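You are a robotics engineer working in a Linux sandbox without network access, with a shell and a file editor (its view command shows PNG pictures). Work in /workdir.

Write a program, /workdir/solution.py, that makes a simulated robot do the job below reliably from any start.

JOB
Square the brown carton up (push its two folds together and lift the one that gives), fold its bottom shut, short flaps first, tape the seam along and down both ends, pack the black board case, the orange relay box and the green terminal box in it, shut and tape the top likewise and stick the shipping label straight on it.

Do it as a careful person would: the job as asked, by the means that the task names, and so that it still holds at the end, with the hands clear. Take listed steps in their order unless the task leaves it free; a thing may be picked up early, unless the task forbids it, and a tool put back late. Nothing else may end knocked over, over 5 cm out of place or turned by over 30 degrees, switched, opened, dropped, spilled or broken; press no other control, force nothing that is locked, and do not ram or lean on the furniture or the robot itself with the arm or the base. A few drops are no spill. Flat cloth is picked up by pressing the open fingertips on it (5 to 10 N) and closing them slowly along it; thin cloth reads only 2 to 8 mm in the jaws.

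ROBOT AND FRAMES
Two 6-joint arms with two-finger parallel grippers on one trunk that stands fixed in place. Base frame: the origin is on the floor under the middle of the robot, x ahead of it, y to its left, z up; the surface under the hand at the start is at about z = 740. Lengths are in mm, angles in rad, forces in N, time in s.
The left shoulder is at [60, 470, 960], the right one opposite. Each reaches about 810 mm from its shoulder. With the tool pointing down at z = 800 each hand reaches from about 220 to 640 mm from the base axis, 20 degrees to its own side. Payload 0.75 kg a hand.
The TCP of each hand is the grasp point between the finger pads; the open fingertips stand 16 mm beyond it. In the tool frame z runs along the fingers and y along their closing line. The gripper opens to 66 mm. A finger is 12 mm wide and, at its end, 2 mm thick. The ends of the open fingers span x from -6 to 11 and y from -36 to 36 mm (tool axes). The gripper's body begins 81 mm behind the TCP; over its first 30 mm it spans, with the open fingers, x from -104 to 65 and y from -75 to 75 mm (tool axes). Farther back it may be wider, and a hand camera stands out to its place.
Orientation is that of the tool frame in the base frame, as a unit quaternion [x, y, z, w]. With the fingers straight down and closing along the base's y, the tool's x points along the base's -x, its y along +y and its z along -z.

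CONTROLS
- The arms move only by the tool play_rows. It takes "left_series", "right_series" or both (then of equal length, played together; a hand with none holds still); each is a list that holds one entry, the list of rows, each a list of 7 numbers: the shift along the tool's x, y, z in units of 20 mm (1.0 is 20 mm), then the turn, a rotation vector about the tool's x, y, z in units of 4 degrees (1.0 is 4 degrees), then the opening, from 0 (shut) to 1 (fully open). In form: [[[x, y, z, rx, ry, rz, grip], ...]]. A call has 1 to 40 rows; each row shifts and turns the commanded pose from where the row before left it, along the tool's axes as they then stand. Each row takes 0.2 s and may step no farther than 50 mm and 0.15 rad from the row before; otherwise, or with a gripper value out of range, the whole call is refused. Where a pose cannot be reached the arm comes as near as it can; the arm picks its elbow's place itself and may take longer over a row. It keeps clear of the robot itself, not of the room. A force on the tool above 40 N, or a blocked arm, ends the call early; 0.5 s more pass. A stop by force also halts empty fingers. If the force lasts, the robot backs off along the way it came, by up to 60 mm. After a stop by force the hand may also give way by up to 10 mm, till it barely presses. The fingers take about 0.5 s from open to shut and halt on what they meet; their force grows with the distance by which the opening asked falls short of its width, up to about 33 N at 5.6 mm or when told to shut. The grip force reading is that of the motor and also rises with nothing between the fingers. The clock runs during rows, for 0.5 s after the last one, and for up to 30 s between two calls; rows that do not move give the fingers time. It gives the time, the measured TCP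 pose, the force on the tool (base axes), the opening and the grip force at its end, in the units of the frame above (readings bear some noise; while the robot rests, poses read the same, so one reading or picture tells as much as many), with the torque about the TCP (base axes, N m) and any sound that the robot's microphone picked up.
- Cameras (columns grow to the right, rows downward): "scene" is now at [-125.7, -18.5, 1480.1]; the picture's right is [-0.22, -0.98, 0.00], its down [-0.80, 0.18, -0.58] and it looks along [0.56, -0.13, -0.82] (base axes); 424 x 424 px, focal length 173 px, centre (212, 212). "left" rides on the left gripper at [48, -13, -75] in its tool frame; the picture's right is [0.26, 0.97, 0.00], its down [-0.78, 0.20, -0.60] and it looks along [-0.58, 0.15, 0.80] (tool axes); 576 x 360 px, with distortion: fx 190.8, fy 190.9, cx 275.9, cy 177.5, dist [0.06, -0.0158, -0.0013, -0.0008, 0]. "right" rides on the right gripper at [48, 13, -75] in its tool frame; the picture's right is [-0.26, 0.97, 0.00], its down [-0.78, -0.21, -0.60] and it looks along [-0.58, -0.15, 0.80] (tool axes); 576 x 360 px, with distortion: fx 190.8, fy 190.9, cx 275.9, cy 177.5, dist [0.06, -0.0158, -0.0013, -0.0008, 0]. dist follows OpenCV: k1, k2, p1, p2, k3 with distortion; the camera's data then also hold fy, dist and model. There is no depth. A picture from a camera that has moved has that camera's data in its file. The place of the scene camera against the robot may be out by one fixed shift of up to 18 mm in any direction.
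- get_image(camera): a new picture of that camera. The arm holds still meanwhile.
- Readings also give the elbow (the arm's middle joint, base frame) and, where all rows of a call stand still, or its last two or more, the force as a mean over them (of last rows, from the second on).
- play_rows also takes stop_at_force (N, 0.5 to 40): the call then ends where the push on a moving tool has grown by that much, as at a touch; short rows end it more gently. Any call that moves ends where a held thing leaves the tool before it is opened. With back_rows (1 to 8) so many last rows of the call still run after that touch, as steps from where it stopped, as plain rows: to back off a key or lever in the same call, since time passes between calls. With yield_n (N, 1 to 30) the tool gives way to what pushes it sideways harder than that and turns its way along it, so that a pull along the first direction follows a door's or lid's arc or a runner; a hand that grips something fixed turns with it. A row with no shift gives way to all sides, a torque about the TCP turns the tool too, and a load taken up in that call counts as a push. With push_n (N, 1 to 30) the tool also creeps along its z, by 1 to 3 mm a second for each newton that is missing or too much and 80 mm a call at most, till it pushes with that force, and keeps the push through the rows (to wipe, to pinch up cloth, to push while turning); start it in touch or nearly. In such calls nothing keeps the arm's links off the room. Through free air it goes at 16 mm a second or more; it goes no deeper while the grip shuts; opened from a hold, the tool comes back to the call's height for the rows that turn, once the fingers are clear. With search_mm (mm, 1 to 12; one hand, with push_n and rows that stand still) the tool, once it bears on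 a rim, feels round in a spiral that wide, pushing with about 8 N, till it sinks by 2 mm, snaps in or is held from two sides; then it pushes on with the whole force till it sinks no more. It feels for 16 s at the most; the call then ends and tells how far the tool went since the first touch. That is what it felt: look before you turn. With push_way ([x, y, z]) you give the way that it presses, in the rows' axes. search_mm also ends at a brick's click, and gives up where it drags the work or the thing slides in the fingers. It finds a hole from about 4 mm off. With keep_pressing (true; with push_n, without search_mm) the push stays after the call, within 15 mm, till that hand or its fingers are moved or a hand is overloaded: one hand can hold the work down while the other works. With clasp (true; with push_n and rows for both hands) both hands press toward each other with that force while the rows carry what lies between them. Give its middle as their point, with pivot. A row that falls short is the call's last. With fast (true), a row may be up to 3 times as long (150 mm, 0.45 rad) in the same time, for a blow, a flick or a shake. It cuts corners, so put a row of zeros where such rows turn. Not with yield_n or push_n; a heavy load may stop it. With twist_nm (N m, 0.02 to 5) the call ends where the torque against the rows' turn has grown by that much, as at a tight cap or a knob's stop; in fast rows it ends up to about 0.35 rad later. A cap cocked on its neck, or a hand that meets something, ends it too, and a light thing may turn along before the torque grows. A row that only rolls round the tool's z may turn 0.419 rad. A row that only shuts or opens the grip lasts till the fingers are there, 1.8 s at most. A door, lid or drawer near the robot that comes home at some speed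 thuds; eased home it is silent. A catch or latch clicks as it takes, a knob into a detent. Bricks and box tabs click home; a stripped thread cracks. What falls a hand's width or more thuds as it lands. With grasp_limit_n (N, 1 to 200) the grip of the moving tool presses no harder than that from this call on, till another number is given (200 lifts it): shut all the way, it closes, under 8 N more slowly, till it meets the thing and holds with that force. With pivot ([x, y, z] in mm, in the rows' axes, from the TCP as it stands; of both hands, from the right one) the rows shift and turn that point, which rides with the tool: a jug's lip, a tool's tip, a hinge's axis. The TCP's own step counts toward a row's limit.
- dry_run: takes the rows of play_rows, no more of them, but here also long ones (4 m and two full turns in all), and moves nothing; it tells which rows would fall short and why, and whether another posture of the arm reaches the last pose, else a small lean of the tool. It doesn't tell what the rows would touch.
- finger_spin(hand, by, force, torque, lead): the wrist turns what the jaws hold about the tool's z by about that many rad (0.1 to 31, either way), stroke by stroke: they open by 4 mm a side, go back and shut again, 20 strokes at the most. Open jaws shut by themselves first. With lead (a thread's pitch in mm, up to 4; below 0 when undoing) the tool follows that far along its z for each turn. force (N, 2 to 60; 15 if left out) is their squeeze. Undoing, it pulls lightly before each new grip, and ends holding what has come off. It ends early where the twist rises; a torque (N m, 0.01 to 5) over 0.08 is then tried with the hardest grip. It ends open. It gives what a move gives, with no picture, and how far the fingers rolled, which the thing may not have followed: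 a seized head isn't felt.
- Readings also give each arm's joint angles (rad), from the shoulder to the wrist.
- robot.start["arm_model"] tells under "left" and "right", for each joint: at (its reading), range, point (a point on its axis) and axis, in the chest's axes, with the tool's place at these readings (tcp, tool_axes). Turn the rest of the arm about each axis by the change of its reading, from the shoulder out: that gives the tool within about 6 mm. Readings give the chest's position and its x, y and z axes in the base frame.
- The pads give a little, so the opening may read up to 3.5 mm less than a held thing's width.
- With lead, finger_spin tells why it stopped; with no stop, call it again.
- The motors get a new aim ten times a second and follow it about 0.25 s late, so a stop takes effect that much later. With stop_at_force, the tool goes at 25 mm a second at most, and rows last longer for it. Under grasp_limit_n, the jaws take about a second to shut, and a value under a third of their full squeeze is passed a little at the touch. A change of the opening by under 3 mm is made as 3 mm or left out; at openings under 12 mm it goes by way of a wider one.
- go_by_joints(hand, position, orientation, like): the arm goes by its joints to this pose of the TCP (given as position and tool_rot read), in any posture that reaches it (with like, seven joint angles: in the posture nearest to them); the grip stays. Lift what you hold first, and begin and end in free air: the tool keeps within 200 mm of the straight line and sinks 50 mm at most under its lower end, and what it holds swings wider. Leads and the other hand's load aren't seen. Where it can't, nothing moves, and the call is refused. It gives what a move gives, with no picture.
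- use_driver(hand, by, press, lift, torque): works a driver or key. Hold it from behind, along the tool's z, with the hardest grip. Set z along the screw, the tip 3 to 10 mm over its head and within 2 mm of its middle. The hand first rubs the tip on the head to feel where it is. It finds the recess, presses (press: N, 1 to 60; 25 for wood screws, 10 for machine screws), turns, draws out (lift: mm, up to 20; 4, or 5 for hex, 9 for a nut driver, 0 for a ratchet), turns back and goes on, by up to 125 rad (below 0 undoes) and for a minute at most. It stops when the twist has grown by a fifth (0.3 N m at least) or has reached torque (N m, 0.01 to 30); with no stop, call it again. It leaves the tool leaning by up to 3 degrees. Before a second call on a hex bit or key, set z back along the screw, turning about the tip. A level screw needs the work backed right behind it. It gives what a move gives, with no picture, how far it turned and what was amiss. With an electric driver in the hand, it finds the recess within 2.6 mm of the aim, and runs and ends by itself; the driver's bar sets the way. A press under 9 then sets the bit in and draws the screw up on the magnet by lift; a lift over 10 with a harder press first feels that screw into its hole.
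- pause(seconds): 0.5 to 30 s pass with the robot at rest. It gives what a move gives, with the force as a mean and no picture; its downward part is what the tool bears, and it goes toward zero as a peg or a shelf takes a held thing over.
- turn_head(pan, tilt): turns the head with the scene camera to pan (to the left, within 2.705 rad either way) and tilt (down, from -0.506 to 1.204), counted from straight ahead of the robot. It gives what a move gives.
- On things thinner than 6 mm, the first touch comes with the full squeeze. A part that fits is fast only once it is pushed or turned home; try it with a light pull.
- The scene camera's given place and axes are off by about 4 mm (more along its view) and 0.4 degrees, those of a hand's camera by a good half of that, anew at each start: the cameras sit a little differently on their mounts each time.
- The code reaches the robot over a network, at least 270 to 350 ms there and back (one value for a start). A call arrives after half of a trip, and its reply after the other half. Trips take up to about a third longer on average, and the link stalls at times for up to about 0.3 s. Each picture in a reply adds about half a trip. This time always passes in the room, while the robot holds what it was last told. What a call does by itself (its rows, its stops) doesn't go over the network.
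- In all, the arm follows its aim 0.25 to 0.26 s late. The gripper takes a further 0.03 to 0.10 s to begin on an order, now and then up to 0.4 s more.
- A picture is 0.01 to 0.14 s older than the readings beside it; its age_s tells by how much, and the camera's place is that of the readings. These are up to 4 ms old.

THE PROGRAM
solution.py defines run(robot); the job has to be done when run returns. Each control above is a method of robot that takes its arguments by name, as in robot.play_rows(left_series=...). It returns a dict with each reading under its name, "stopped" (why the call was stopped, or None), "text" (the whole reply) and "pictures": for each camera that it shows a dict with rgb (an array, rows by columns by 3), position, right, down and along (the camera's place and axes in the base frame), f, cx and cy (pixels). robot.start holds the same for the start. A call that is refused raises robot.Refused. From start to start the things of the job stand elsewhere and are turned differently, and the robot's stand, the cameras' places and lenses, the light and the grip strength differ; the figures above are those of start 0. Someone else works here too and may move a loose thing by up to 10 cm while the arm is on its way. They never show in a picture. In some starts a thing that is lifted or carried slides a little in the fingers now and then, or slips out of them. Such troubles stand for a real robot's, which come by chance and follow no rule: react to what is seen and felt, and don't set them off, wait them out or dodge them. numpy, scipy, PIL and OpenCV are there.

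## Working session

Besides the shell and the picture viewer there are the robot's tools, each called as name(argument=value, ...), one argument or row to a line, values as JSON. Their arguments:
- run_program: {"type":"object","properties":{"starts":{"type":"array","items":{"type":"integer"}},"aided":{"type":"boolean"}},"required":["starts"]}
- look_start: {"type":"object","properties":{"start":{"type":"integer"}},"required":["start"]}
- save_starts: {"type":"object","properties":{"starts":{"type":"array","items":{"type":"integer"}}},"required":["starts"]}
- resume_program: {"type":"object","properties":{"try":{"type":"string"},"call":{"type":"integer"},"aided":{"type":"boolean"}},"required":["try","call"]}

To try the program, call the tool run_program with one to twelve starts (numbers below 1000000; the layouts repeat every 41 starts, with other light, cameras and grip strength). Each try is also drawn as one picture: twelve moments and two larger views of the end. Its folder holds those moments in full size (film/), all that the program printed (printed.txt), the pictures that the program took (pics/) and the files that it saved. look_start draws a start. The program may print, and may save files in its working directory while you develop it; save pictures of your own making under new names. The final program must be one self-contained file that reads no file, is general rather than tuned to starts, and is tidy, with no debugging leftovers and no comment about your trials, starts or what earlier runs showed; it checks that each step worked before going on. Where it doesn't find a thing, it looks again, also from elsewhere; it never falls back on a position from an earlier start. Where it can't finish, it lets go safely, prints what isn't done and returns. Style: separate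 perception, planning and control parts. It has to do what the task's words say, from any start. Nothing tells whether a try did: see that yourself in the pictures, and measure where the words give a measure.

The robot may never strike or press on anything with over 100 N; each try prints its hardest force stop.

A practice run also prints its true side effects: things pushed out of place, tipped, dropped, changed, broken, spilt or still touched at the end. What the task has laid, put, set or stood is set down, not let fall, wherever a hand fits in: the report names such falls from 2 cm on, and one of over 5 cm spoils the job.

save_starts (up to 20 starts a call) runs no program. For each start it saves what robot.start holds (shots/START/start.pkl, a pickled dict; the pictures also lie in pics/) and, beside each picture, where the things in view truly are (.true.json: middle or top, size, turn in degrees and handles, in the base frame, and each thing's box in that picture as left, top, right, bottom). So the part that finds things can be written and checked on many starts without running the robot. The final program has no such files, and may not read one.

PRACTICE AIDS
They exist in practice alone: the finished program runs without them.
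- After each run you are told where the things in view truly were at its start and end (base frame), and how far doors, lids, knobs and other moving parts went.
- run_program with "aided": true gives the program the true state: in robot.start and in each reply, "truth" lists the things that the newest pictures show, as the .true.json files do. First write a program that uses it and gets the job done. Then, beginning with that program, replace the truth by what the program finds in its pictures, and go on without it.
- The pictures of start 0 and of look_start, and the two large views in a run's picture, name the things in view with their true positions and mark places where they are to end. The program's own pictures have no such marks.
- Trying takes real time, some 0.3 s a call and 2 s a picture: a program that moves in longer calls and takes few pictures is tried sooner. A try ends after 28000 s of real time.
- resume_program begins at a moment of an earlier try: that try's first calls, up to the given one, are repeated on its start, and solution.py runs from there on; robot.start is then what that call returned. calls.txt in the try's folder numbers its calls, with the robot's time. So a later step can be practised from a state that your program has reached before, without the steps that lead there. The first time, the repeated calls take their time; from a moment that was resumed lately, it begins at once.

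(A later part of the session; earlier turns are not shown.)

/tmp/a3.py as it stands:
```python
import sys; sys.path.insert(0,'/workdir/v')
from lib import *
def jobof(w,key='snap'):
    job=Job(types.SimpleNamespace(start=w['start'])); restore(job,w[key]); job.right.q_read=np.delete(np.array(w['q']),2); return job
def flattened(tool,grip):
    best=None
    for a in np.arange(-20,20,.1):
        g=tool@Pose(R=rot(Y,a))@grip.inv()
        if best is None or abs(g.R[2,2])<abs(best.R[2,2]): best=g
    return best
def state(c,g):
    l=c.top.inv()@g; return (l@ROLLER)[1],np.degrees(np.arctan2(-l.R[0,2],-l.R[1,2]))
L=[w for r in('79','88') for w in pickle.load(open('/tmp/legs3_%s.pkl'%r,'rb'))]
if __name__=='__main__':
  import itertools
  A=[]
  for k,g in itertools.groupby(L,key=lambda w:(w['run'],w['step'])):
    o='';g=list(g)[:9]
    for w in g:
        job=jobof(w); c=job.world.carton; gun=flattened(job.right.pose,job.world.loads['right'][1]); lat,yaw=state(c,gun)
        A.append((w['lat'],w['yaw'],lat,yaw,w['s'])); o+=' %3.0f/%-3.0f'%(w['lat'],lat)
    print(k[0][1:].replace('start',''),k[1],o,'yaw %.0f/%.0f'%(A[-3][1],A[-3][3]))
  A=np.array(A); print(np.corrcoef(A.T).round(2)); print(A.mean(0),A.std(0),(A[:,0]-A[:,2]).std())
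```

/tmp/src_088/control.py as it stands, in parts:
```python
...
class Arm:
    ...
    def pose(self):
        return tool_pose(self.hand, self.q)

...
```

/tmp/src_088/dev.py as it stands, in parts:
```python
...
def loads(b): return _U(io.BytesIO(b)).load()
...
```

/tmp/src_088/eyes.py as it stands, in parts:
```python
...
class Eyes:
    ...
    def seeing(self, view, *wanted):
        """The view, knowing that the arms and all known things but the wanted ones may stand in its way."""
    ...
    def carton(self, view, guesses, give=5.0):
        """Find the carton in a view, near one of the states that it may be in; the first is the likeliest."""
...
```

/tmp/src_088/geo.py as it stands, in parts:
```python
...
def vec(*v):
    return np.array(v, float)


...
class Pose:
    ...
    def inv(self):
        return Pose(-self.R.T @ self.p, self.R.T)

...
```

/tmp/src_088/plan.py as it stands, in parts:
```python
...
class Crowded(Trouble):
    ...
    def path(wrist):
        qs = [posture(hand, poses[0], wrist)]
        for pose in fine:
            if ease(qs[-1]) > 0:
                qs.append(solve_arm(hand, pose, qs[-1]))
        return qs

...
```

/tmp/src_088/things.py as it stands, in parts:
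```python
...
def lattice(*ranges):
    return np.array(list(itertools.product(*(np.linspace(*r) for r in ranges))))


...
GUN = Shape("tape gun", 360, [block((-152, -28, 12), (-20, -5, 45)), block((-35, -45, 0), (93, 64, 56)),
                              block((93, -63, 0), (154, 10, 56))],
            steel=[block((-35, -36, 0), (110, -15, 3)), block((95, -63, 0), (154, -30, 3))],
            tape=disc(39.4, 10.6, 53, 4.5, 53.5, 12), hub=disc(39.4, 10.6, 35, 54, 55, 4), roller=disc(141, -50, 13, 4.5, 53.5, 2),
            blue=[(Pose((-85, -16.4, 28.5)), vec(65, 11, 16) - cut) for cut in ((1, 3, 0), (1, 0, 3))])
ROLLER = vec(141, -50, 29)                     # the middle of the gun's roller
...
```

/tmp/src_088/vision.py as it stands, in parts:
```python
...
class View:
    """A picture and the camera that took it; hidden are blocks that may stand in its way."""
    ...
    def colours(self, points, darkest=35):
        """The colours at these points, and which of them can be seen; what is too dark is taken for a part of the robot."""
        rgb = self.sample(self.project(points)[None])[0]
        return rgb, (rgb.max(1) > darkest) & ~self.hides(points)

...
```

View /workdir/v/a.png

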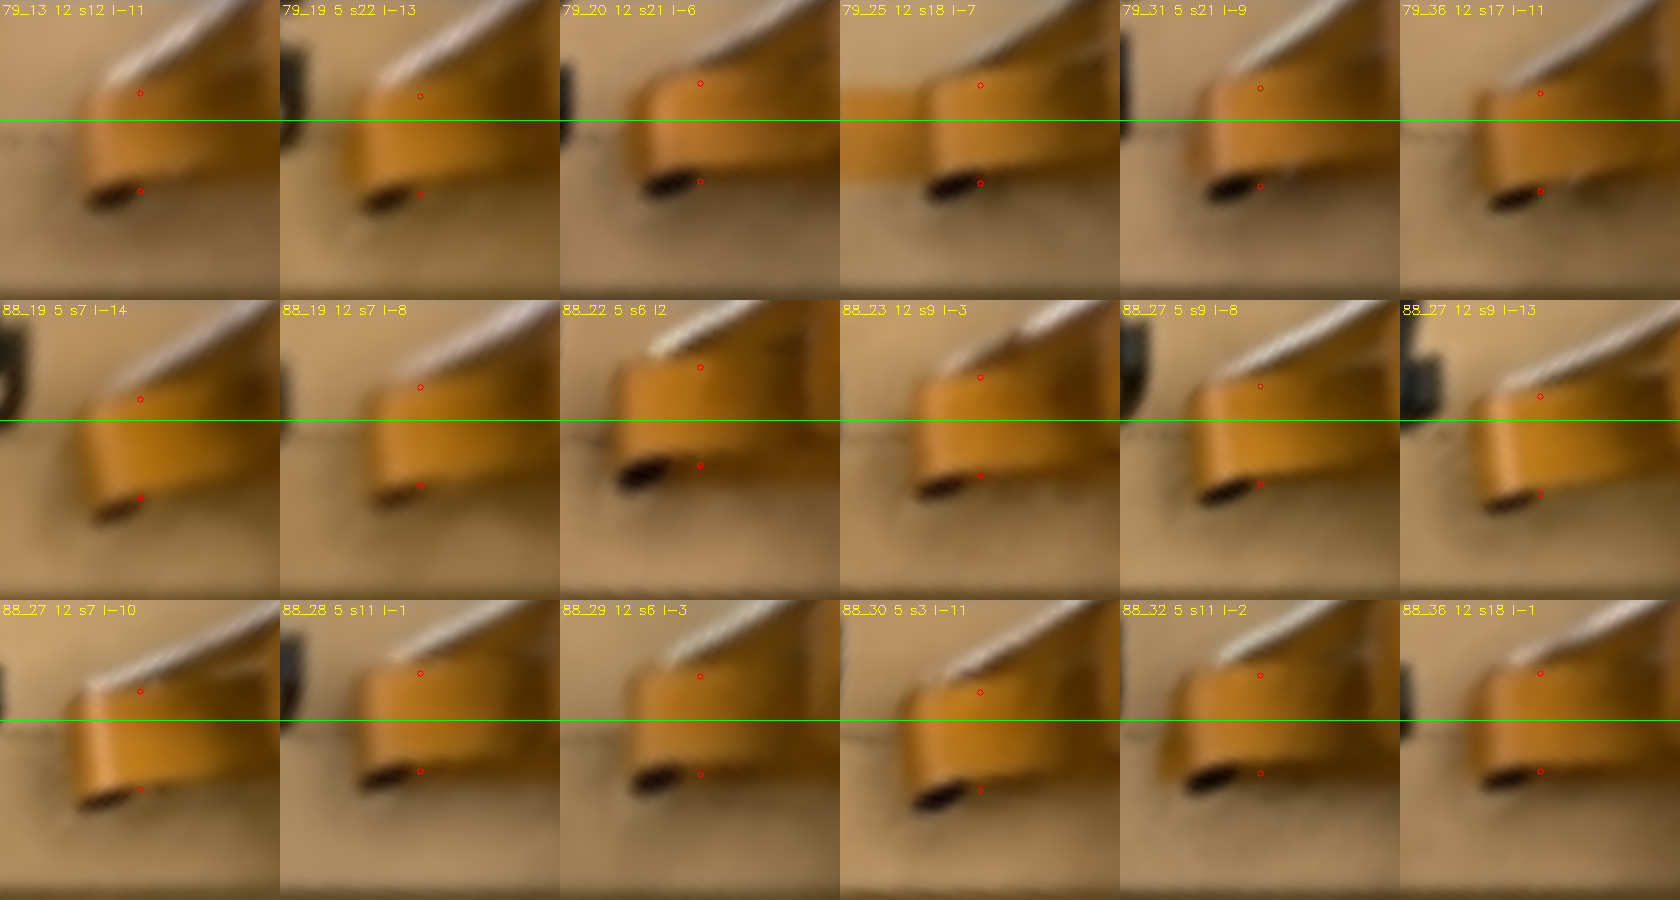

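```bash
cd /workdir && cat > /tmp/a6.py <<'E'
import sys; sys.path.insert(0,'/tmp')
from a3 import *
def roller_drift(view, carton, gun):
    near = vec((carton.top.inv() @ (gun @ ROLLER))[0] - 12, 0, 13) + lattice((-28, 28, 29), (-60, 0, 31), (0, 0, 1))
    red = view.colours(carton.top @ near)[0][:, 0]
    usual = np.median(red)
    dark = np.maximum((usual + 3 * red.min()) / 4 + 4 - red, 0)
    return dark @ near[:, 1] / dark.sum() + 24.5, red.min()/usual, dark @ near[:, 0] / dark.sum()-near[:,0].mean(),(dark>0).sum()
if __name__=='__main__':
  A=[]
  for w in L:
    if 'pic' not in w: continue
    job=jobof(w,'after'); c=job.world.carton; gun=flattened(job.right.pose,job.world.loads['right'][1])
    v=job.eyes.seeing(View(w['pic'],job.rig.mounts['scene'],None,job.rig.gains['scene']),GUN)
    d=roller_drift(v,c,job.right.pose@job.world.loads['right'][1].inv()); A.append((w['lat'],*d))
    print(w['run'][1:].replace('start',''),w['step'],'%.0f/%.0f c%.2f x%.0f n%d'%A[-1],end=' | ' if len(A)%4 else '\n')
  A=np.array(A); print('\n',np.corrcoef(A[:,0],A[:,1])[0,1],(A[:,1]-A[:,0]).mean(),(A[:,1]-A[:,0]).std(),np.polyfit(A[:,0],A[:,1],1))
E
python3 /tmp/a6.py; cat /tmp/x3.py; cat v/xl; cat src/control.py
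```

```text
79_13 5 -7/-9 c0.21 x-3 n40 | 79_13 12 -13/-18 c0.34 x-2 n33 | 79_13 12 -11/-15 c0.31 x-1 n33 | 79_15 5 -8/-12 c0.31 x-2 n30
79_15 12 -3/-6 c0.35 x2 n36 | 79_19 5 -13/-16 c0.31 x-4 n29 | 79_19 5 -12/-18 c0.36 x2 n35 | 79_20 5 -2/-4 c0.13 x-3 n43
79_20 12 -6/-8 c0.20 x-3 n37 | 79_25 5 -7/-7 c0.11 x-2 n46 | 79_25 12 -9/-11 c0.12 x-6 n36 | 79_25 12 -7/-9 c0.15 x-1 n41
79_26 5 -2/-4 c0.16 x-3 n40 | 79_26 12 -6/-9 c0.25 x-5 n28 | 79_31 5 -9/-10 c0.15 x-2 n36 | 79_31 12 -3/-7 c0.19 x-4 n33
79_36 5 -10/-12 c0.17 x-1 n39 | 79_36 12 -11/-16 c0.24 x-0 n30 | 79_36 12 -12/-15 c0.21 x0 n29 | 79_38 5 -8/-10 c0.18 x-2 n40
88_19 5 -14/-22 c0.45 x2 n29 | 88_19 5 -14/-18 c0.40 x1 n32 | 88_19 5 -5/-12 c0.33 x-10 n31 | 88_19 12 -8/-15 c0.51 x1 n40
88_21 5 -3/-6 c0.21 x-12 n39 | 88_21 12 5/-2 c0.28 x-12 n26 | 88_22 5 2/-3 c0.12 x-16 n40 | 88_22 12 5/-2 c0.23 x-18 n31
88_23 5 -1/-5 c0.20 x-9 n39 | 88_23 12 -3/-10 c0.28 x-6 n24 | 88_24 5 -13/-15 c0.28 x1 n35 | 88_24 12 -9/-15 c0.38 x-1 n25
88_27 5 -8/-12 c0.21 x-4 n30 | 88_27 5 -10/-18 c0.28 x-1 n28 | 88_27 5 -11/-15 c0.26 x0 n27 | 88_27 12 -13/-18 c0.35 x-3 n24
88_27 12 -10/-17 c0.43 x1 n28 | 88_27 12 -10/-17 c0.35 x-4 n25 | 88_27 12 -10/-16 c0.38 x-5 n25 | 88_27 12 -12/-17 c0.42 x-2 n27
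88_27 12 -4/-9 c0.36 x-6 n29 | 88_28 5 -1/-5 c0.25 x-4 n31 | 88_28 12 -2/-9 c0.34 x-4 n27 | 88_29 5 -2/-7 c0.16 x-10 n44
88_29 12 -3/-6 c0.20 x-10 n32 | 88_3 5 7/2 c0.16 x-6 n47 | 88_3 12 5/-0 c0.20 x-9 n31 | 88_30 5 -11/-15 c0.14 x-7 n36
88_30 12 -12/-17 c0.27 x-4 n35 | 88_30 12 -4/-10 c0.28 x-3 n35 | 88_32 5 -2/-6 c0.15 x-12 n37 | 88_32 12 -3/-7 c0.25 x-8 n31
88_36 5 -5/-5 c0.16 x-8 n32 | 88_36 12 -1/-6 c0.23 x-3 n30 | 
 0.9338255633337507 -4.198093535308153 1.9634654814599912 [ 1.  -4.5]

Layout.caution=0.0
_ts=tape_strokes
def tape_strokes(steeper=0):
    t=_ts(steeper)
    if not N[0]:
        t[2][0][2:]=[(-128,24,110),(-104,22,98)]; t[2][1][0][0]=(-104,22,98)
    N[0]+=1
    return t
N=[0]
#!/bin/bash
d=$(ls -d /workdir/runs/* | tail -1); echo $d $(date +%T); awk '/^!?#'${1:-265}' /,0' $d/log.txt | grep -v "^#[0-9]* L([^R]*$" | sed -E 's/L\([^)]*\) e\([^)]*\)[0-9]+ F\([^)]*\) //' | cut -c1-150
# ---------------------------------------------------------------- control: the soft arms
SAG = np.radians(vec(0, 0.15, 0.125, 0.42, 0.1, 0))         # rad a joint gives per N m of the arm's weight
DRAG = np.radians(vec(0.09, 0.15, 0.35, 0.18, 0.2, 0.22))   # rad a joint trails its aim, by friction
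LOAD_DRAG = np.radians(vec(0, 0.088, 0, 0, 0, 0))           # and that much more per N m
GIVE = np.radians(vec(0.75, 0.22, 0.14, 0.55, 0.3, 0))      # rad a joint gives per N m of a push


class Arm:
    """One arm: where it truly is, and what must be commanded to bring it to a true pose."""

    def __init__(self, hand, reading):
        self.hand = hand
        self.zero = np.zeros(6)        # the true joint angles less the read ones
        self.trim = np.zeros(6)        # the learnt rest of the tracking error
        self.read(reading)
        self.opening = min(OPEN, self.gap)
        self.stand()

    def read(self, reading):
        self.q_read = np.delete(np.array(reading[self.hand + "_joint angles"], float), 2)
        self.gap = reading[self.hand + "_finger_gap"]

    def stand(self):
        """Take the place where the arm stands for its goal; what the robot aims at is then only roughly known."""
        self.goal, self.push = self.q, NO_PUSH
        self.heading = np.zeros(6)     # the way each joint last went
        self.aim, self.exact = tool_pose(self.hand, self.q_read), False

    def calibrate(self, zero):
        self.goal, self.zero = self.goal + zero - self.zero, zero

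    @property
    def q(self):
        return self.q_read + self.zero

    @property
    def pose(self):
        return tool_pose(self.hand, self.q)

    @property
    def target(self):
        return tool_pose(self.hand, self.goal)

    @property
    def miss(self):
        return self.pose.p - self.target.p

    def holds(self, width):
        return max(width / 3, width - 5) < self.gap < width + 5

    def command(self, q, push):
        """Take q as the next goal, pushing with that force there, and give the pose to command for it."""
        self.heading = np.clip(self.heading + (q - self.goal) / np.radians(0.15), -1, 1)
        self.goal, self.push = q, push
        torques = weight_torques(self.hand, q)
        lead = (DRAG + LOAD_DRAG * np.abs(torques)) * self.heading - SAG * torques - self.trim
        lead += GIVE * joint_torques(self.hand, q, [(5, self.target @ (12 * Z), push)])
        return tool_pose(self.hand, q - self.zero + lead)

    def learn(self):
        """Take the present miss into the trim, so that the next command makes it good."""
        miss = self.q - self.goal
        large = np.abs(miss) > np.radians(0.07)
        self.trim = np.clip(self.trim + miss * large, -0.06, 0.06)
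        self.heading = np.where(large, -np.sign(miss), self.heading)


class Rig:
    """Both arms and the cameras."""

    def __init__(self, robot):
        self.robot = robot
        self.arms = {hand: Arm(hand, robot.start) for hand in HANDS}
        self.mounts = dict.fromkeys(HANDS + ("scene",), Pose())     # a camera's true pose in the frame given for it
        self.gains = dict.fromkeys(self.mounts, np.ones(3))         # what undoes a camera's colour cast
        self.heard = ""

    def call(self, name, **arguments):
        try:
            reply = getattr(self.robot, name)(**arguments)
        except self.robot.Refused as refusal:
            raise Trouble(f"{name} was refused: {refusal}") from None
        self.heard += str(reply.get("heard", ""))
        if "left_position" in reply:
            for arm in self.arms.values():
                arm.read(reply)
        if reply.get("stopped") or "short by" in reply["text"]:
            for hand, arm in self.arms.items():
                if hand + "_series" in arguments or arguments.get("hand") == hand:
                    arm.stand()
            raise Trouble(f"a move ended early: {reply.get('stopped') or 'it was out of reach'}")
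        return reply

    def look(self, camera):
        picture = self.call("get_image", camera=camera)["pictures"][camera]
        return View(picture, self.mounts[camera], self.arms.get(camera), self.gains[camera])

    def play(self, paths, rest=0):
        """Run equally long lists of (joint angles, opening, push), easing into the end, and rest for some rows."""
        aims = [[(self.arms[hand].command(q, push), opening) for q, opening, push in path] for hand, path in paths.items()]
        arms, steps, rows = [self.arms[hand] for hand in paths], list(zip(*aims)), {hand: [] for hand in paths}
        for step in steps:
            size = np.max([vec(*arm.aim.gap(pose)) / (48, 8.2) for arm, (pose, _) in zip(arms, step)])
            shares = [1 / left for left in range(int(size) + 1, 0, -1)]
            if step is steps[-1]:
                shares[-1:] = [0.55, 0.67] * int(size > 0.03) + [1] * (1 + rest)
            for arm, (pose, opening) in zip(arms, step):
                for share in shares:
                    via = arm.aim.toward(pose, share)
                    shift = arm.aim.inv() @ via
                    rows[arm.hand].append(np.r_[shift.p / 20, np.degrees(rotvec(shift.R)) / 4, opening / OPEN].round(9).tolist())
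                    arm.aim, arm.opening = via, opening
        for first in range(0, len(rows[arms[0].hand]), 40):
            self.call("play_rows", **{hand + "_series": [series[first:first + 40]] for hand, series in rows.items()})

    def move(self, left=None, right=None, pace=20, turn=5, rest=0, settle=0, holds=None, within=np.inf):
        """Go in straight lines through waypoints, at most pace mm and turn degrees a row.

        A waypoint is a pose, an opening, a force to push with, or a tuple of these. Then the hands may settle;
        they have to end within so many mm of their goals; and holds is the width of what the right hand, or else
        the left one, has to have in its fingers."""
        ways, paths = {}, {}
        for arm, way in zip(self.arms.values(), (left, right)):
            if way is not None:
                now = (arm.target, arm.opening, arm.push)
                ways[arm.hand], paths[arm.hand] = [now] + waypoints(way, *now), [(arm.goal,)]
        for i in range(max(map(len, ways.values())) - 1):
            legs = {hand: (way[min(i, len(way) - 1)], way[min(i + 1, len(way) - 1)]) for hand, way in ways.items()}
            count = 1 + int(np.max([vec(*a[0].gap(b[0]), np.linalg.norm(b[2] - a[2])) / (pace, turn, 3)
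                                    for a, b in legs.values()]) - 1e-3)
            for hand, ((start, _, before), (end, opening, push)) in legs.items():
                for share in np.arange(1, count + 1) / count:
                    q = solve_arm(hand, start.toward(end, share), paths[hand][-1][0])
                    if joint_room(q) < 0:
                        raise Trouble(f"the {hand} arm cannot reach {end.p.round()}")
                    paths[hand].append((q, opening, before + share * (push - before)))
        self.play({hand: path[1:] for hand, path in paths.items()}, rest)
        if settle:
            self.settle(*ways, height=settle)
        for arm in map(self.arms.get, ways):
            if arm.pose.gap(arm.target)[0] > within:
                raise Trouble(f"the {arm.hand} hand is held up")
        holder = self.arms[list(ways)[-1]]
        if holds and not holder.holds(holds):
            raise Trouble(f"the {holder.hand} fingers read {holder.gap:.0f} mm instead of {holds:.0f} mm")

    def settle(self, *hands, height=1.5):
        """Make good what the soft joints fall short of the goal; only in free air."""
        for _ in range(3):
            off = [arm for arm in map(self.arms.get, hands)
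                   if (vec(*arm.pose.gap(arm.target), abs(arm.miss[2])) > (1.5, 0.75, height)).any()]
            for arm in off:
                arm.learn()
            if off:
                self.play({arm.hand: [(arm.goal, arm.opening, arm.push)] for arm in off})

    def swing(self, hand, way, rest=0):
        """Go by the joints through a list of joint angles; rows cannot pass a straight wrist."""
        arm = self.arms[hand]
        arm.trim = np.zeros(6)
        self.play({hand: [(q, arm.opening, NO_PUSH) for a, b in zip([arm.goal] + way, way)
                          for q in np.linspace(a, b, int(np.abs((b - a) * JOINT_PACE).max()) + 2)[1:]]}, rest)

    def jump(self, hand, q):
        """Go to nearby joint angles by the robot's own way; after that, its aim is known exactly."""
        arm = self.arms[hand]
        moved = copy.copy(arm)
        aim = moved.command(q, NO_PUSH)
        self.call("go_by_joints", hand=hand, position=aim.p.tolist(), orientation=Rotation.from_matrix(aim.R).as_quat().tolist(),
                  like=np.insert(q - arm.zero, 2, 0).tolist())
        arm.goal, arm.heading, arm.push, arm.aim, arm.exact = q, moved.heading, NO_PUSH, aim, True
```

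```bash
cd /workdir && cat src/dev.py | sed -n 1,169p; sed -n 1,60p src/carton.py; sed -n 52,63p src/layout.py; sed -n 1,10p src/moves.py; sed -n 255,272p src/moves.py
```

```text
# ---------------------------------------------------------------- dev only
import pickle, glob, os, io, time, traceback, builtins
np.set_printoptions(precision=1,suppress=True,linewidth=200)
SHAPES={s.name:s for s in (FEEDER,GUN,LABEL)}|{n+'+'*i:s for n,ss in BOXES.items() for i,s in enumerate(ss)}
TRUE_NAME={GUN:'blue tape gun'}
class _P(pickle.Pickler):
    def persistent_id(s,o):
        if isinstance(o,Shape): return ('shape',[k for k,s in SHAPES.items() if s is o][0])
        if isinstance(o,type) and o.__name__ in ('Pose','Carton','Arm','BenchMap','Layout','World'): return ('class',o.__name__)
class _U(pickle.Unpickler):
    def persistent_load(s,k): return SHAPES[k[1]] if k[0]=='shape' else globals()[k[1]]
def dumps(o): f=io.BytesIO(); _P(f,4).dump(o); return f.getvalue()
def loads(b): return _U(io.BytesIO(b)).load()
def snapshot(job,full=True):
    rest={k:v for k,v in job.__dict__.items() if k not in ('rig','eyes','hands','world','left','right') and not callable(v) and (full or k!='layout')}
    return dumps(({h:a.__dict__ for h,a in job.rig.arms.items()},(job.rig.mounts,job.rig.gains),job.world,rest))
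def restore(job,b):
    arms,m,world,rest=loads(b)
    if isinstance(m,dict): job.rig.mounts=m
    else: job.rig.mounts,job.rig.gains=m
    for h in HANDS: job.rig.arms[h].__dict__.update(arms[h])
    job.world.__dict__.update(world.__dict__); job.__dict__.update(rest)
    if job.layout: job.layout.world=job.world
def run_dir(run):
    ds=glob.glob('/workdir/runs/*'); num=lambda d:int(os.path.basename(d).split('_')[0])
    if '_' in run and not run.startswith('_'): a,b=run.split('_'); return [d for d in ds if num(d)==int(a) and d.endswith('_start'+b.replace('start',''))][0]
    if run.startswith('_'): ds=[d for d in ds if d.endswith('_start'+run[1:])]
    elif run!='last': ds=[d for d in ds if num(d)==int(run)]
    return max(ds,key=num)
def records(run,upto=10**9):
    """all records of a run, with those of the runs it was resumed from"""
    f=open(run_dir(run)+'/calls.pkl','rb')
    try:
        while 1:
            r=pickle.load(f)
            if r[0]=='parent': yield from records(r[2],min(upto,r[1]))
            elif r[1]>upto: return
            else: yield r
    except (EOFError,pickle.UnpicklingError): pass
LOG=None
SNAP=lambda n,job:False
def log(*a): builtins.print(*a,file=LOG,flush=True)
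I_=lambda v:'('+' '.join('%.0f'%x for x in v)+')'
class Tap:
    def __init__(s,robot,start,old={},n=0):
        s.robot,s.start,s.old,s.n=robot,start,old,n; s.Refused=robot.Refused if robot else RuntimeError
        s.out=open('calls.pkl','wb') if robot else open(os.devnull,'wb'); s.warned=False; s.reply=None
    def put(s,*r): pickle.dump(r,s.out); s.out.flush()
    def snap(s,cams=('scene','left','right')):
        if s.robot is None or s.n+1 in s.old: return
        for c in cams: r=s.robot.get_image(camera=c); s.n+=1; s.put('call',s.n,'get_image',dict(camera=c,auto=True),r)
        log('!#%d auto pictures'%s.n)
    def __getattr__(s,name):
        def f(**kw):
            s.reply=None
            while s.n+1 in s.old and s.old[s.n+1][1].get('auto'): s.n+=1; s.put('call',s.n,*s.old[s.n])
            s.live=s.n+1 not in s.old
            if s.n+1 in s.old:
                n0,k0,r=s.old.pop(s.n+1) if s.robot else s.old[s.n+1]
                if n0!=name or k0.get('camera')!=kw.get('camera'): raise SystemExit('replay: call %d is %s, was %s'%(s.n+1,name,n0))
                for k in kw:
                    if not s.warned and k.endswith('series') and (k not in k0 or np.shape(kw[k])!=np.shape(k0[k]) or np.abs(np.array(kw[k])-k0[k]).max()>.02): log('! replay differs from call',s.n+1); s.warned=True
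                kw=k0
            elif s.robot is None: raise SystemExit('end of record')
            else: r=getattr(s.robot,name)(**kw)
            s.n+=1; s.put('call',s.n,name,kw,r); s.reply=r
            return r
        return f
def true_carton(T,seen):
    A=[];B=[]
    for n,v in (('front bottom flap',-X),('front top flap',X),('back bottom flap',X),('back top flap',-X),('left wall',-Y),('back wall',-Y)):
        n='brown carton '+n
        if n in seen: A.append(v); B.append(T[n]['axis'])
    if 'brown carton' not in seen or len(A)<2 or np.linalg.matrix_rank(A)<2: return None
    R=Rotation.align_vectors(B,A)[0].as_matrix(); th=T['brown carton left wall']['now']; F=Pose(vec(*T['brown carton']['centre'])+1.6*R[:,2],R)
    return F,Pose(F@vec(75*np.cos(np.radians(th)),0,75*np.sin(np.radians(th))),R),th
def instrument(job,tap):
    rig,eyes,W=job.rig,job.eyes,job.world; T={}; said={}; S=dict(seen=set(),t=0)
    def state():
        o=''
        for n in sorted(S['seen']):
            t=T[n]
            if 'now' in t and n not in('brown carton back wall','brown carton right wall') and abs(t['now']-said.get(n,0))>(1.5 if 'wall' in n else 3): said[n]=t['now']; o+=' '+''.join(w[0] for w in n.split()[2:-1]).upper()+('w=%.0f' if 'wall' in n else '=%.0f')%t['now']
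            if 'now' not in t and 'centre' in t and 'yaw' in t:
                v=np.r_[t['centre'],t['yaw'],t.get('tilt',0)]
                if np.abs(v-said.get(n,0)).max()>2.5 and not (n=='blue tape gun' and 'right' in W.loads): o+=' |%s %s y%d t%s'%(n.split()[-1 if n[:2] in('br','sh','la') or 'gun' in n else 0],I_(t['centre']),t['yaw'],t.get('tilt')); said[n]=v
        return o
    call0=rig.call
    def call(name,**kw):
        targets={h:a.target for h,a in rig.arms.items()}
        try: return call0(name,**kw)
        finally:
            r=tap.reply
            if r:
                for t in r.get('truth') or []: T[t['name']]=t
                S['seen']={t['name'] for t in r.get('truth') or []}; S['t']=r.get('time_s',S['t'])
                extra=[l for l in r['text'].split('\n') if not l.startswith(('time_s','left_','right_','chest','head','left joints','right joints','stops so far','stopped in'))] if name!='get_image' else []
                o='#%d'%tap.n+(' '+kw['camera'] if name=='get_image' else ' J' if name!='play_rows' else '')
                for h,a in rig.arms.items():
                    if h+'_series' in kw or kw.get('hand')==h:
                        m=a.pose; o+=' %s%s e%s%.0f'%(h[0].upper(),I_(m.p),I_(m.p-targets[h].p),m.gap(targets[h])[1])+(' F%s'%I_(r[h+'_wrist_force']) if a.push.any() or r['stopped'] else '')+(' g%.1f'%a.gap if a.gap>a.opening+.8 else '')
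                log(('!' if extra or r['stopped'] else '')+o+state(),*[e[:160] for e in extra],(r['stopped'] or '')[:70])
                if name=='play_rows' and (r['stopped'] or len(next(iter(kw.values()))[0])<40 and any(h+'_series' in kw and a.pose.gap(targets[h])[0]>20 for h,a in rig.arms.items())) or SNAP(tap.n,job): tap.snap()
    rig.call=call
    def told(name,args,r):
        if name in('carton','flat_carton','calibrate'):
            c=W.carton; o='' if c is None else '%s %s a%.0f %s'%({LYING:'ly',BOTTOM_UP:'bu',UPRIGHT:'up'}[c.stance],I_(c.place),c.angle,I_(c.upper)); t=true_carton(T,S['seen'])
            if t and c: F,B,th=t; o+=' err%s a%.0f'%(I_(np.r_[(c.pose.p-B.p),wrap(c.place[2]-place_of(B)[2])]),th)
            if name=='calibrate': o+=' '+' '.join(I_(10*np.degrees(a.zero)) for a in rig.arms.values())+I_(rig.mounts['scene'].p)
            return o
        if name in('thing','closely'):
            shs=[a for a in args if isinstance(a,Shape)]; sh=([s for s in shs if s in W.places]+shs)[0]; p=W.places.get(sh); n=TRUE_NAME.get(sh,sh.name); o=sh.name.split()[0]+(str(BOXES[sh.name].index(sh) or '') if isinstance(sh,Box) else '')
            if p: o+=I_(place_of(p))
            if p and n in S['seen']: d=place_of(p)-vec(*T[n]['centre'][:2],T[n]['yaw']+90*(sh is FEEDER)); d[2]=wrap(d[2],sh.period); o+=' err'+I_(d)
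            return o
        if name=='gun_grip': d=r.inv()@GUN_GRIP; return I_(d.p)+I_(np.degrees(rotvec(d.R)))
        if name=='bench': return 'near %.0f left %.0f leaflet %s'%(W.map.near,W.map.left,I_(W.map.leaflet[0].p))
        return ' '.join(a for a in args if isinstance(a,str))
    scores=[]
    def scored(name):
        g=globals()[name]; g=getattr(g,'plain',g)
        def w(*a,**k): r=g(*a,**k); scores.append('%s%.2f'%(name[0],r[1])); return r
        w.plain=g; globals()[name]=w
    for name in ('search','fit_carton','fit_thing','fit_gun_grip'): scored(name)
    def watch(name):
        g=getattr(eyes,name)
        def w(*a,**k):
            n0=tap.n; before=snapshot(job,False); t0=time.process_time(); scores.clear(); r=g(*a,**k)
            tap.put('eye',tap.n,name,n0,dumps(([x.camera if isinstance(x,View) else None if name=='calibrate' else x for x in a],k)),before,snapshot(job,False),bool(a) and isinstance(a[0],View))
            log('*%d %s'%(tap.n,name),told(name,a,r),'' if r is True or r is None or isinstance(r,Pose) else 'NO' if r is False or r is np.False_ else '' if r is np.True_ else np.round(r,2) if np.ndim(r)==0 and not isinstance(r,Carton) else '',*scores,'%.0fs'%(time.process_time()-t0) if time.process_time()-t0>2 else ''); return r
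        setattr(eyes,name,w)
    for name in vars(Eyes):
        if name not in('seeing','views') and not name.startswith('_'): watch(name)
    def say(*a): log('!',*a)
    globals()['print']=say; job.T,job.S=(lambda:T),(lambda:S)
    return S
def dev_run(robot,run=None,step=0,call=None,stop=None,tap=None):
    """run from the beginning of a step of an earlier try, replaying up to call"""
    global LOG
    LOG=open('log.txt','w') if robot else None
    state=None
    if run:
        old={}
        for r in records(run,call if call is not None else 10**9):
            if r[0]=='start': start=r[2]
            if r[0]=='step' and r[2]==step: n,state=r[1],r[3]; old={}; 
            if r[0]=='call' and state and (call is not None or robot is None): old[r[1]]=r[2:]
        tap=Tap(robot,start,old,n); tap.put('parent',n,run)
    else: tap=Tap(robot,robot.start); tap.put('start',0,robot.start)
    job=Job(tap); S=instrument(job,tap)
    if state: restore(job,state)
    steps=job.steps()
    def marked(i,what,f):
        first=[True]
        def w():
            if first: first.pop(); tap.put('step',tap.n,i,snapshot(job))
            log('@%d %s (#%d, %.0f s, cpu %.0f)'%(i,what,tap.n,S['t'],time.process_time()))
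            if i==stop: raise SystemExit
            try: f()
            except Trouble:
                log('! at',' < '.join('%s:%d'%(x.name,x.lineno) for x in traceback.extract_tb(__import__('sys').exc_info()[2])[::-1] if x.name not in('w','call'))[:170]); raise
            if i==1: log('* layout',*(I_(getattr(job.layout,k)) for k in('flat','work','pack')))
        return what,w
    job.steps=lambda:[marked(i,*s) for i,s in enumerate(steps)][step:]
    try: globals().get('experiment',Job.run)(job)
    except SystemExit as e: log('! exit',e)
    except Exception: log('!',traceback.format_exc()); raise
    log('@end (#%d, %.0f s, cpu %.0f)'%(tap.n,S['t'],time.process_time()))
    return job
# ---------------------------------------------------------------- models: the carton
BENCH = 740.0                                  # height of the bench top
LENGTH, WIDTH, HEIGHT, BOARD, FLAP = 220.0, 150.0, 96.0, 3.2, 76.0
SUNK = 3.6                                     # a short flap's crease lies that much below a long flap's
FRONT, RIGHT, BACK, LEFT = range(4)
LYING, BOTTOM_UP, UPRIGHT = 0.0, HEIGHT / 2 + FLAP, (HEIGHT + BOARD) / 2       # standing, its middle is that high
OPEN_FLAPS, SHUT_FLAPS = (0.0,) * 4, (90.0,) * 4
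WALL_AXES = np.column_stack([-X, Z, Y])


def resting(x, y, turn):
    return Pose((x, y, BENCH), rot(Z, turn))


def place_of(pose):
    """x, y and turn of a pose."""
    return vec(*pose.p[:2], np.degrees(np.arctan2(pose.R[1, 0], pose.R[0, 0])))


@dataclasses.dataclass
class Carton:
    """The carton. Its pose lies in its middle: x to the right wall, y to the back wall, z to the upper flaps.

    Lying, it rests on its front wall, whose middle is the place, and its bottom flaps are the upper ones.
    angle is that of the front left corner. A flap's angle is 0 when open and 90 when shut."""
    place: np.ndarray
    stance: float = LYING
    angle: float = 2.0
    upper: tuple = OPEN_FLAPS

    def __post_init__(self):
        self.pose = resting(*self.place) @ Pose(self.stance * Z)
        if self.stance == LYING:
            self.pose = self.pose @ Pose(BOARD * Z, rot(X, 90)) @ Pose(WIDTH / 2 * rot(Z, self.angle)[:, 0])
        self.top = self.pose @ Pose(UPRIGHT * Z)

    def but(self, **changes):
        return dataclasses.replace(self, **changes)

    def wall(self, side):
        """The middle of a wall: x along its creases, y to its upper flap, z inward."""
        middle = WIDTH / 2 * rot(Z, self.angle)[:, 0] if side in (FRONT, BACK) else LENGTH / 2 * X
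        heading = 180 * (side // 2) + self.angle * (side % 2)
        return self.pose @ Pose(middle if side in (RIGHT, BACK) else -middle, rot(Z, heading) @ WALL_AXES) @ Pose(-BOARD / 2 * Z)

    def flap(self, side, fold, end=1):
        """The middle of the crease of an upper flap (end 1) or a lower one (-1), with the wall's axes folded along."""
        return self.wall(side) @ Pose(end * (HEIGHT / 2 - SUNK * (side % 2)) * Y, rot(X, end * fold))

    def blocks(self):
        """The twelve panels: wall, upper flap and lower flap of each side."""
        blocks = []
        for side, span in enumerate((LENGTH, WIDTH) * 2):
            blocks.append((self.wall(side), vec(span / 2, HEIGHT / 2 - SUNK * (side % 2), BOARD / 2)))
            for end, fold in ((1, self.upper[side]), (-1, 90 * (self.stance == UPRIGHT))):
                blocks.append((self.flap(side, fold, end) @ Pose(end * FLAP / 2 * Y), vec(span / 2 - 3, FLAP / 2, BOARD / 2)))
        return blocks

    def painted(self):
        return {"card": self.blocks()}
def plan_folding(carton):
    """The folding of the first three flaps, all of which the left hand has to reach without letting go."""
    plan = [dict(left=stage.get("left")) for stage in plan_straddling(carton, Pose()) + plan_left_flap(carton)]
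    for planner in (plan_right_flap, plan_front_flap):
        plan += [dict(left=stage.get("left")) for stage in planner(carton, course(plan, "left")[-1][0])]
    return plan


def plan_taping(carton):
    return plan_rolling(carton, GUN_GRIP, [leg for way, legs in tape_strokes() for leg in [way] + legs])


# ---------------------------------------------------------------- planning: the moves of each step
# A plan is a list of stages, each the arguments of one Rig.move. A first stage is reached through free air.
NO_PUSH = np.zeros(3)
LEVEL = vec(1, 1, 0)
GUN_WEIGHT = 5.5 * Z
SPLAYED = -33                                  # the angle at which the front flap stays once it has been bent out
BESIDE_GUN, BESIDE_LABEL = ((-62, 56), -40, 60, 26), ((-94, 42), 0, 45, 19)     # how the left hand steadies the carton
SLOTS = dict(zip(BOXES, ((-66, -22), (66, 22), (0, 0))))     # where along the carton a box goes, and the hand's lean there


    return ([dict(left=(ready.shifted(40 * Z), OPEN)), dict(left=ready, pace=10, within=9), dict(left=ready, settle=1.5)]
            + [dict(left=way, right=against(way, 15, 0.5), pace=8) for way in ways] + [dict(left=-22 * Z, right=-5 * Z)])


def plan_holding(carton):
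    """The left hand presses both long flaps down, which have been folded before."""
    tool = astride_seam(carton, 90)[0]
    return [dict(left=(tool.shifted(85 * Z), OPEN)), dict(left=(tool.shifted(25 * Z), -12 * Z), pace=6),
            dict(left=(tool, -22 * Z), pace=6)]


def plan_steadying(carton, spot, heading, lean, force):
    """The shut left hand presses on a spot of the shut carton's top."""
    R = axes(leaning(carton.pose.R @ rot(Z, heading) @ -X, lean), x=-Z)
    tool = fingertips(carton.top @ vec(*spot, 0), R, -Z)
    return [dict(left=(tool.shifted(30 * Z), 0)), dict(left=tool, pace=6), dict(left=-force * Z)]
```

```bash
cd /workdir && ./tr 88 2>/dev/null | cut -c1-220; cat v/legs.py v/legs2.py
```

```text
3 OK 2000 s @10#492 the left fingers read 41 mm instead of 46 mm [pick_box < move_box < hand_o]; @11#587 the right arm cannot reach all the way [approach < fold_front_flap <]
19 OK 2415 s @5#451 the tape does not take [make_stroke < lay_strips < t]
21 OK 1739 s @9#428 stopped in row 5 (left hand): the held thing left th [pick_box < move_box < hand_o]
22 OK 1784 s 
23 OK 2000 s @6#331 stopped in row 5 (left hand): the force on the tool  [turn_over]; @6#359 stopped in row 4 (left hand): the force on the tool  [turn_over]; @9#508 stopped in row 5 (left hand): the held thing left th [
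24 OK 1762 s 
27 OK 4088 s @5#308,441 the carton has slipped away [make_stroke < lay_strips < t]; @12#1321 the tape does not cover the seam and both ends [tape]; @12#1424,1581 it was out of reach [roll < make_stroke < lay_str]
28 OK 1853 s @10#488 the left fingers read 0 mm instead of 46 mm [pick_box < move_box < hand_o]
29 OK 1790 s 
30 OK 1964 s 
32 OK 1768 s @11#507 stopped in row 5 (right hand): the held thing left t [approach < shut]
36 OK 1861 s @8#377 the black board case is out of the left hand's reach [planner < <lambda> < aim < a]; @9#440 stopped in row 7 (left hand): the held thing left th [pick_box < move_box < hand_o]
"""legs.py RUN...: true roller pose in the carton's frame for each pressing leg -> /tmp/legs_RUN.pkl"""
import sys; sys.path.insert(0,'/workdir/v')
from lib import *
import os
from scipy.optimize import least_squares
for run in sys.argv[1:]:
  out=[]
  for d in sorted(glob.glob('/workdir/runs/%03d_*'%int(run))):
    name=os.path.basename(d); T={}; step=0
    for r in records(name):
        if r[0]=='step': step=r[2]
        if r[0]=='call':
            seen={t['name']:t for t in r[4].get('truth') or []}; T.update(seen)
            if step in(5,12) and r[2]=='play_rows' and 'blue tape gun' in seen:
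                out.append(dict(run=name,n=r[1],step=step,T=dict(T),seen=set(seen),r={k:v for k,v in r[4].items() if k not in('truth','pictures')},both=len(r[3])>1,kw=r[3]))
  pickle.dump(out,open('/tmp/legs_%s.pkl'%run,'wb'))
import sys,pickle,numpy as np
from scipy.optimize import least_squares
from scipy.spatial.transform import Rotation as Ro
H=np.array([-93.3,-17.4,0]); SZ=np.array([307,125,58.]); RC=np.array([140,-50,0.])
def pose(g,r):
    v=np.subtract(g['handles'][0],g['centre']); R0=Ro.from_quat(r['right_tool_rot']).as_matrix()@np.diag([1,-1,-1.])
    def res(w):
        R=Ro.from_rotvec(w).as_matrix()@R0; hx=np.hypot(*R[:2,0])
        return np.r_[(R@H-v)/.41,(np.degrees(np.arccos(R[2,2]))-g['tilt'])/.3,((np.degrees(np.arctan2(R[1,0],R[0,0]))-g['yaw']+180)%360-180)/(.3+.1/hx),(np.abs(R[2])@SZ-np.ptp(g['foot_top_z']))/.5,w/.15]
    s=least_squares(res,np.zeros(3)); return Ro.from_rotvec(s.x).as_matrix()@R0,np.degrees(R0.T@s.x),s.cost
def rows(run):
    for l in pickle.load(open('/tmp/legs_%s.pkl'%run,'rb')):
        T=l['T']; g=T['blue tape gun']; r=l['r']
        if g['tilt']<70 or not l['both']: continue
        k='bottom' if l['step']==5 else 'top'; a,b=(T.get('brown carton %s %s flap'%(n,k)) for n in('front','back'))
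        if not(a and b): continue
        if a['pivot'][0]>b['pivot'][0]: a,b=b,a
        top=(np.add(a['pivot'],b['pivot']))/2; way=np.array(a['axis'])*np.sign(a['axis'][1]); way/=np.linalg.norm(way); back=np.cross(way,[0,0,1])
        R,slip,c=pose(g,r); p=np.array(g['centre'])+R@RC-top
        pitch=np.degrees(np.arctan2(-R[2,0],-R[:,0]@way)); yaw=np.degrees(np.arctan2(R[:,2]@way,-R[:,2]@back))
        if p[2]>20 or p[2]<8 or abs(p@way)>112: continue
        yield dict(run=l['run'],n=l['n'],step=l['step'],s=p@way,lat=p@back,z=p[2],pitch=pitch,tilt=np.degrees(np.arccos(R[2,2])),yaw=yaw,heard=r.get('heard',''),F=np.array(r['right_wrist_force'])@np.c_[way,back,[0,0,1]],fl=(a['now'],b['now']),slip=slip,gap=r['right_finger_gap'],q=r['right_joint angles'],cost=c)
if __name__=='__main__':
    for w in rows(sys.argv[1]):
        if w['run'].split('start')[1]+'@%d'%w['step'] in sys.argv[2:]:
            print('%s #%d s%4.0f lat%5.1f z%5.1f pitch%4.0f tilt%5.1f yaw%5.1f F(%3.0f %3.0f %3.0f) %s slip(%3.0f %3.0f %3.0f) %s'%(w['run'][-2:],w['n'],w['s'],w['lat'],w['z'],w['pitch'],w['tilt'],w['yaw'],*w['F'],'%.1f %.1f'%w['fl'],*w['slip'],w['heard']))
```

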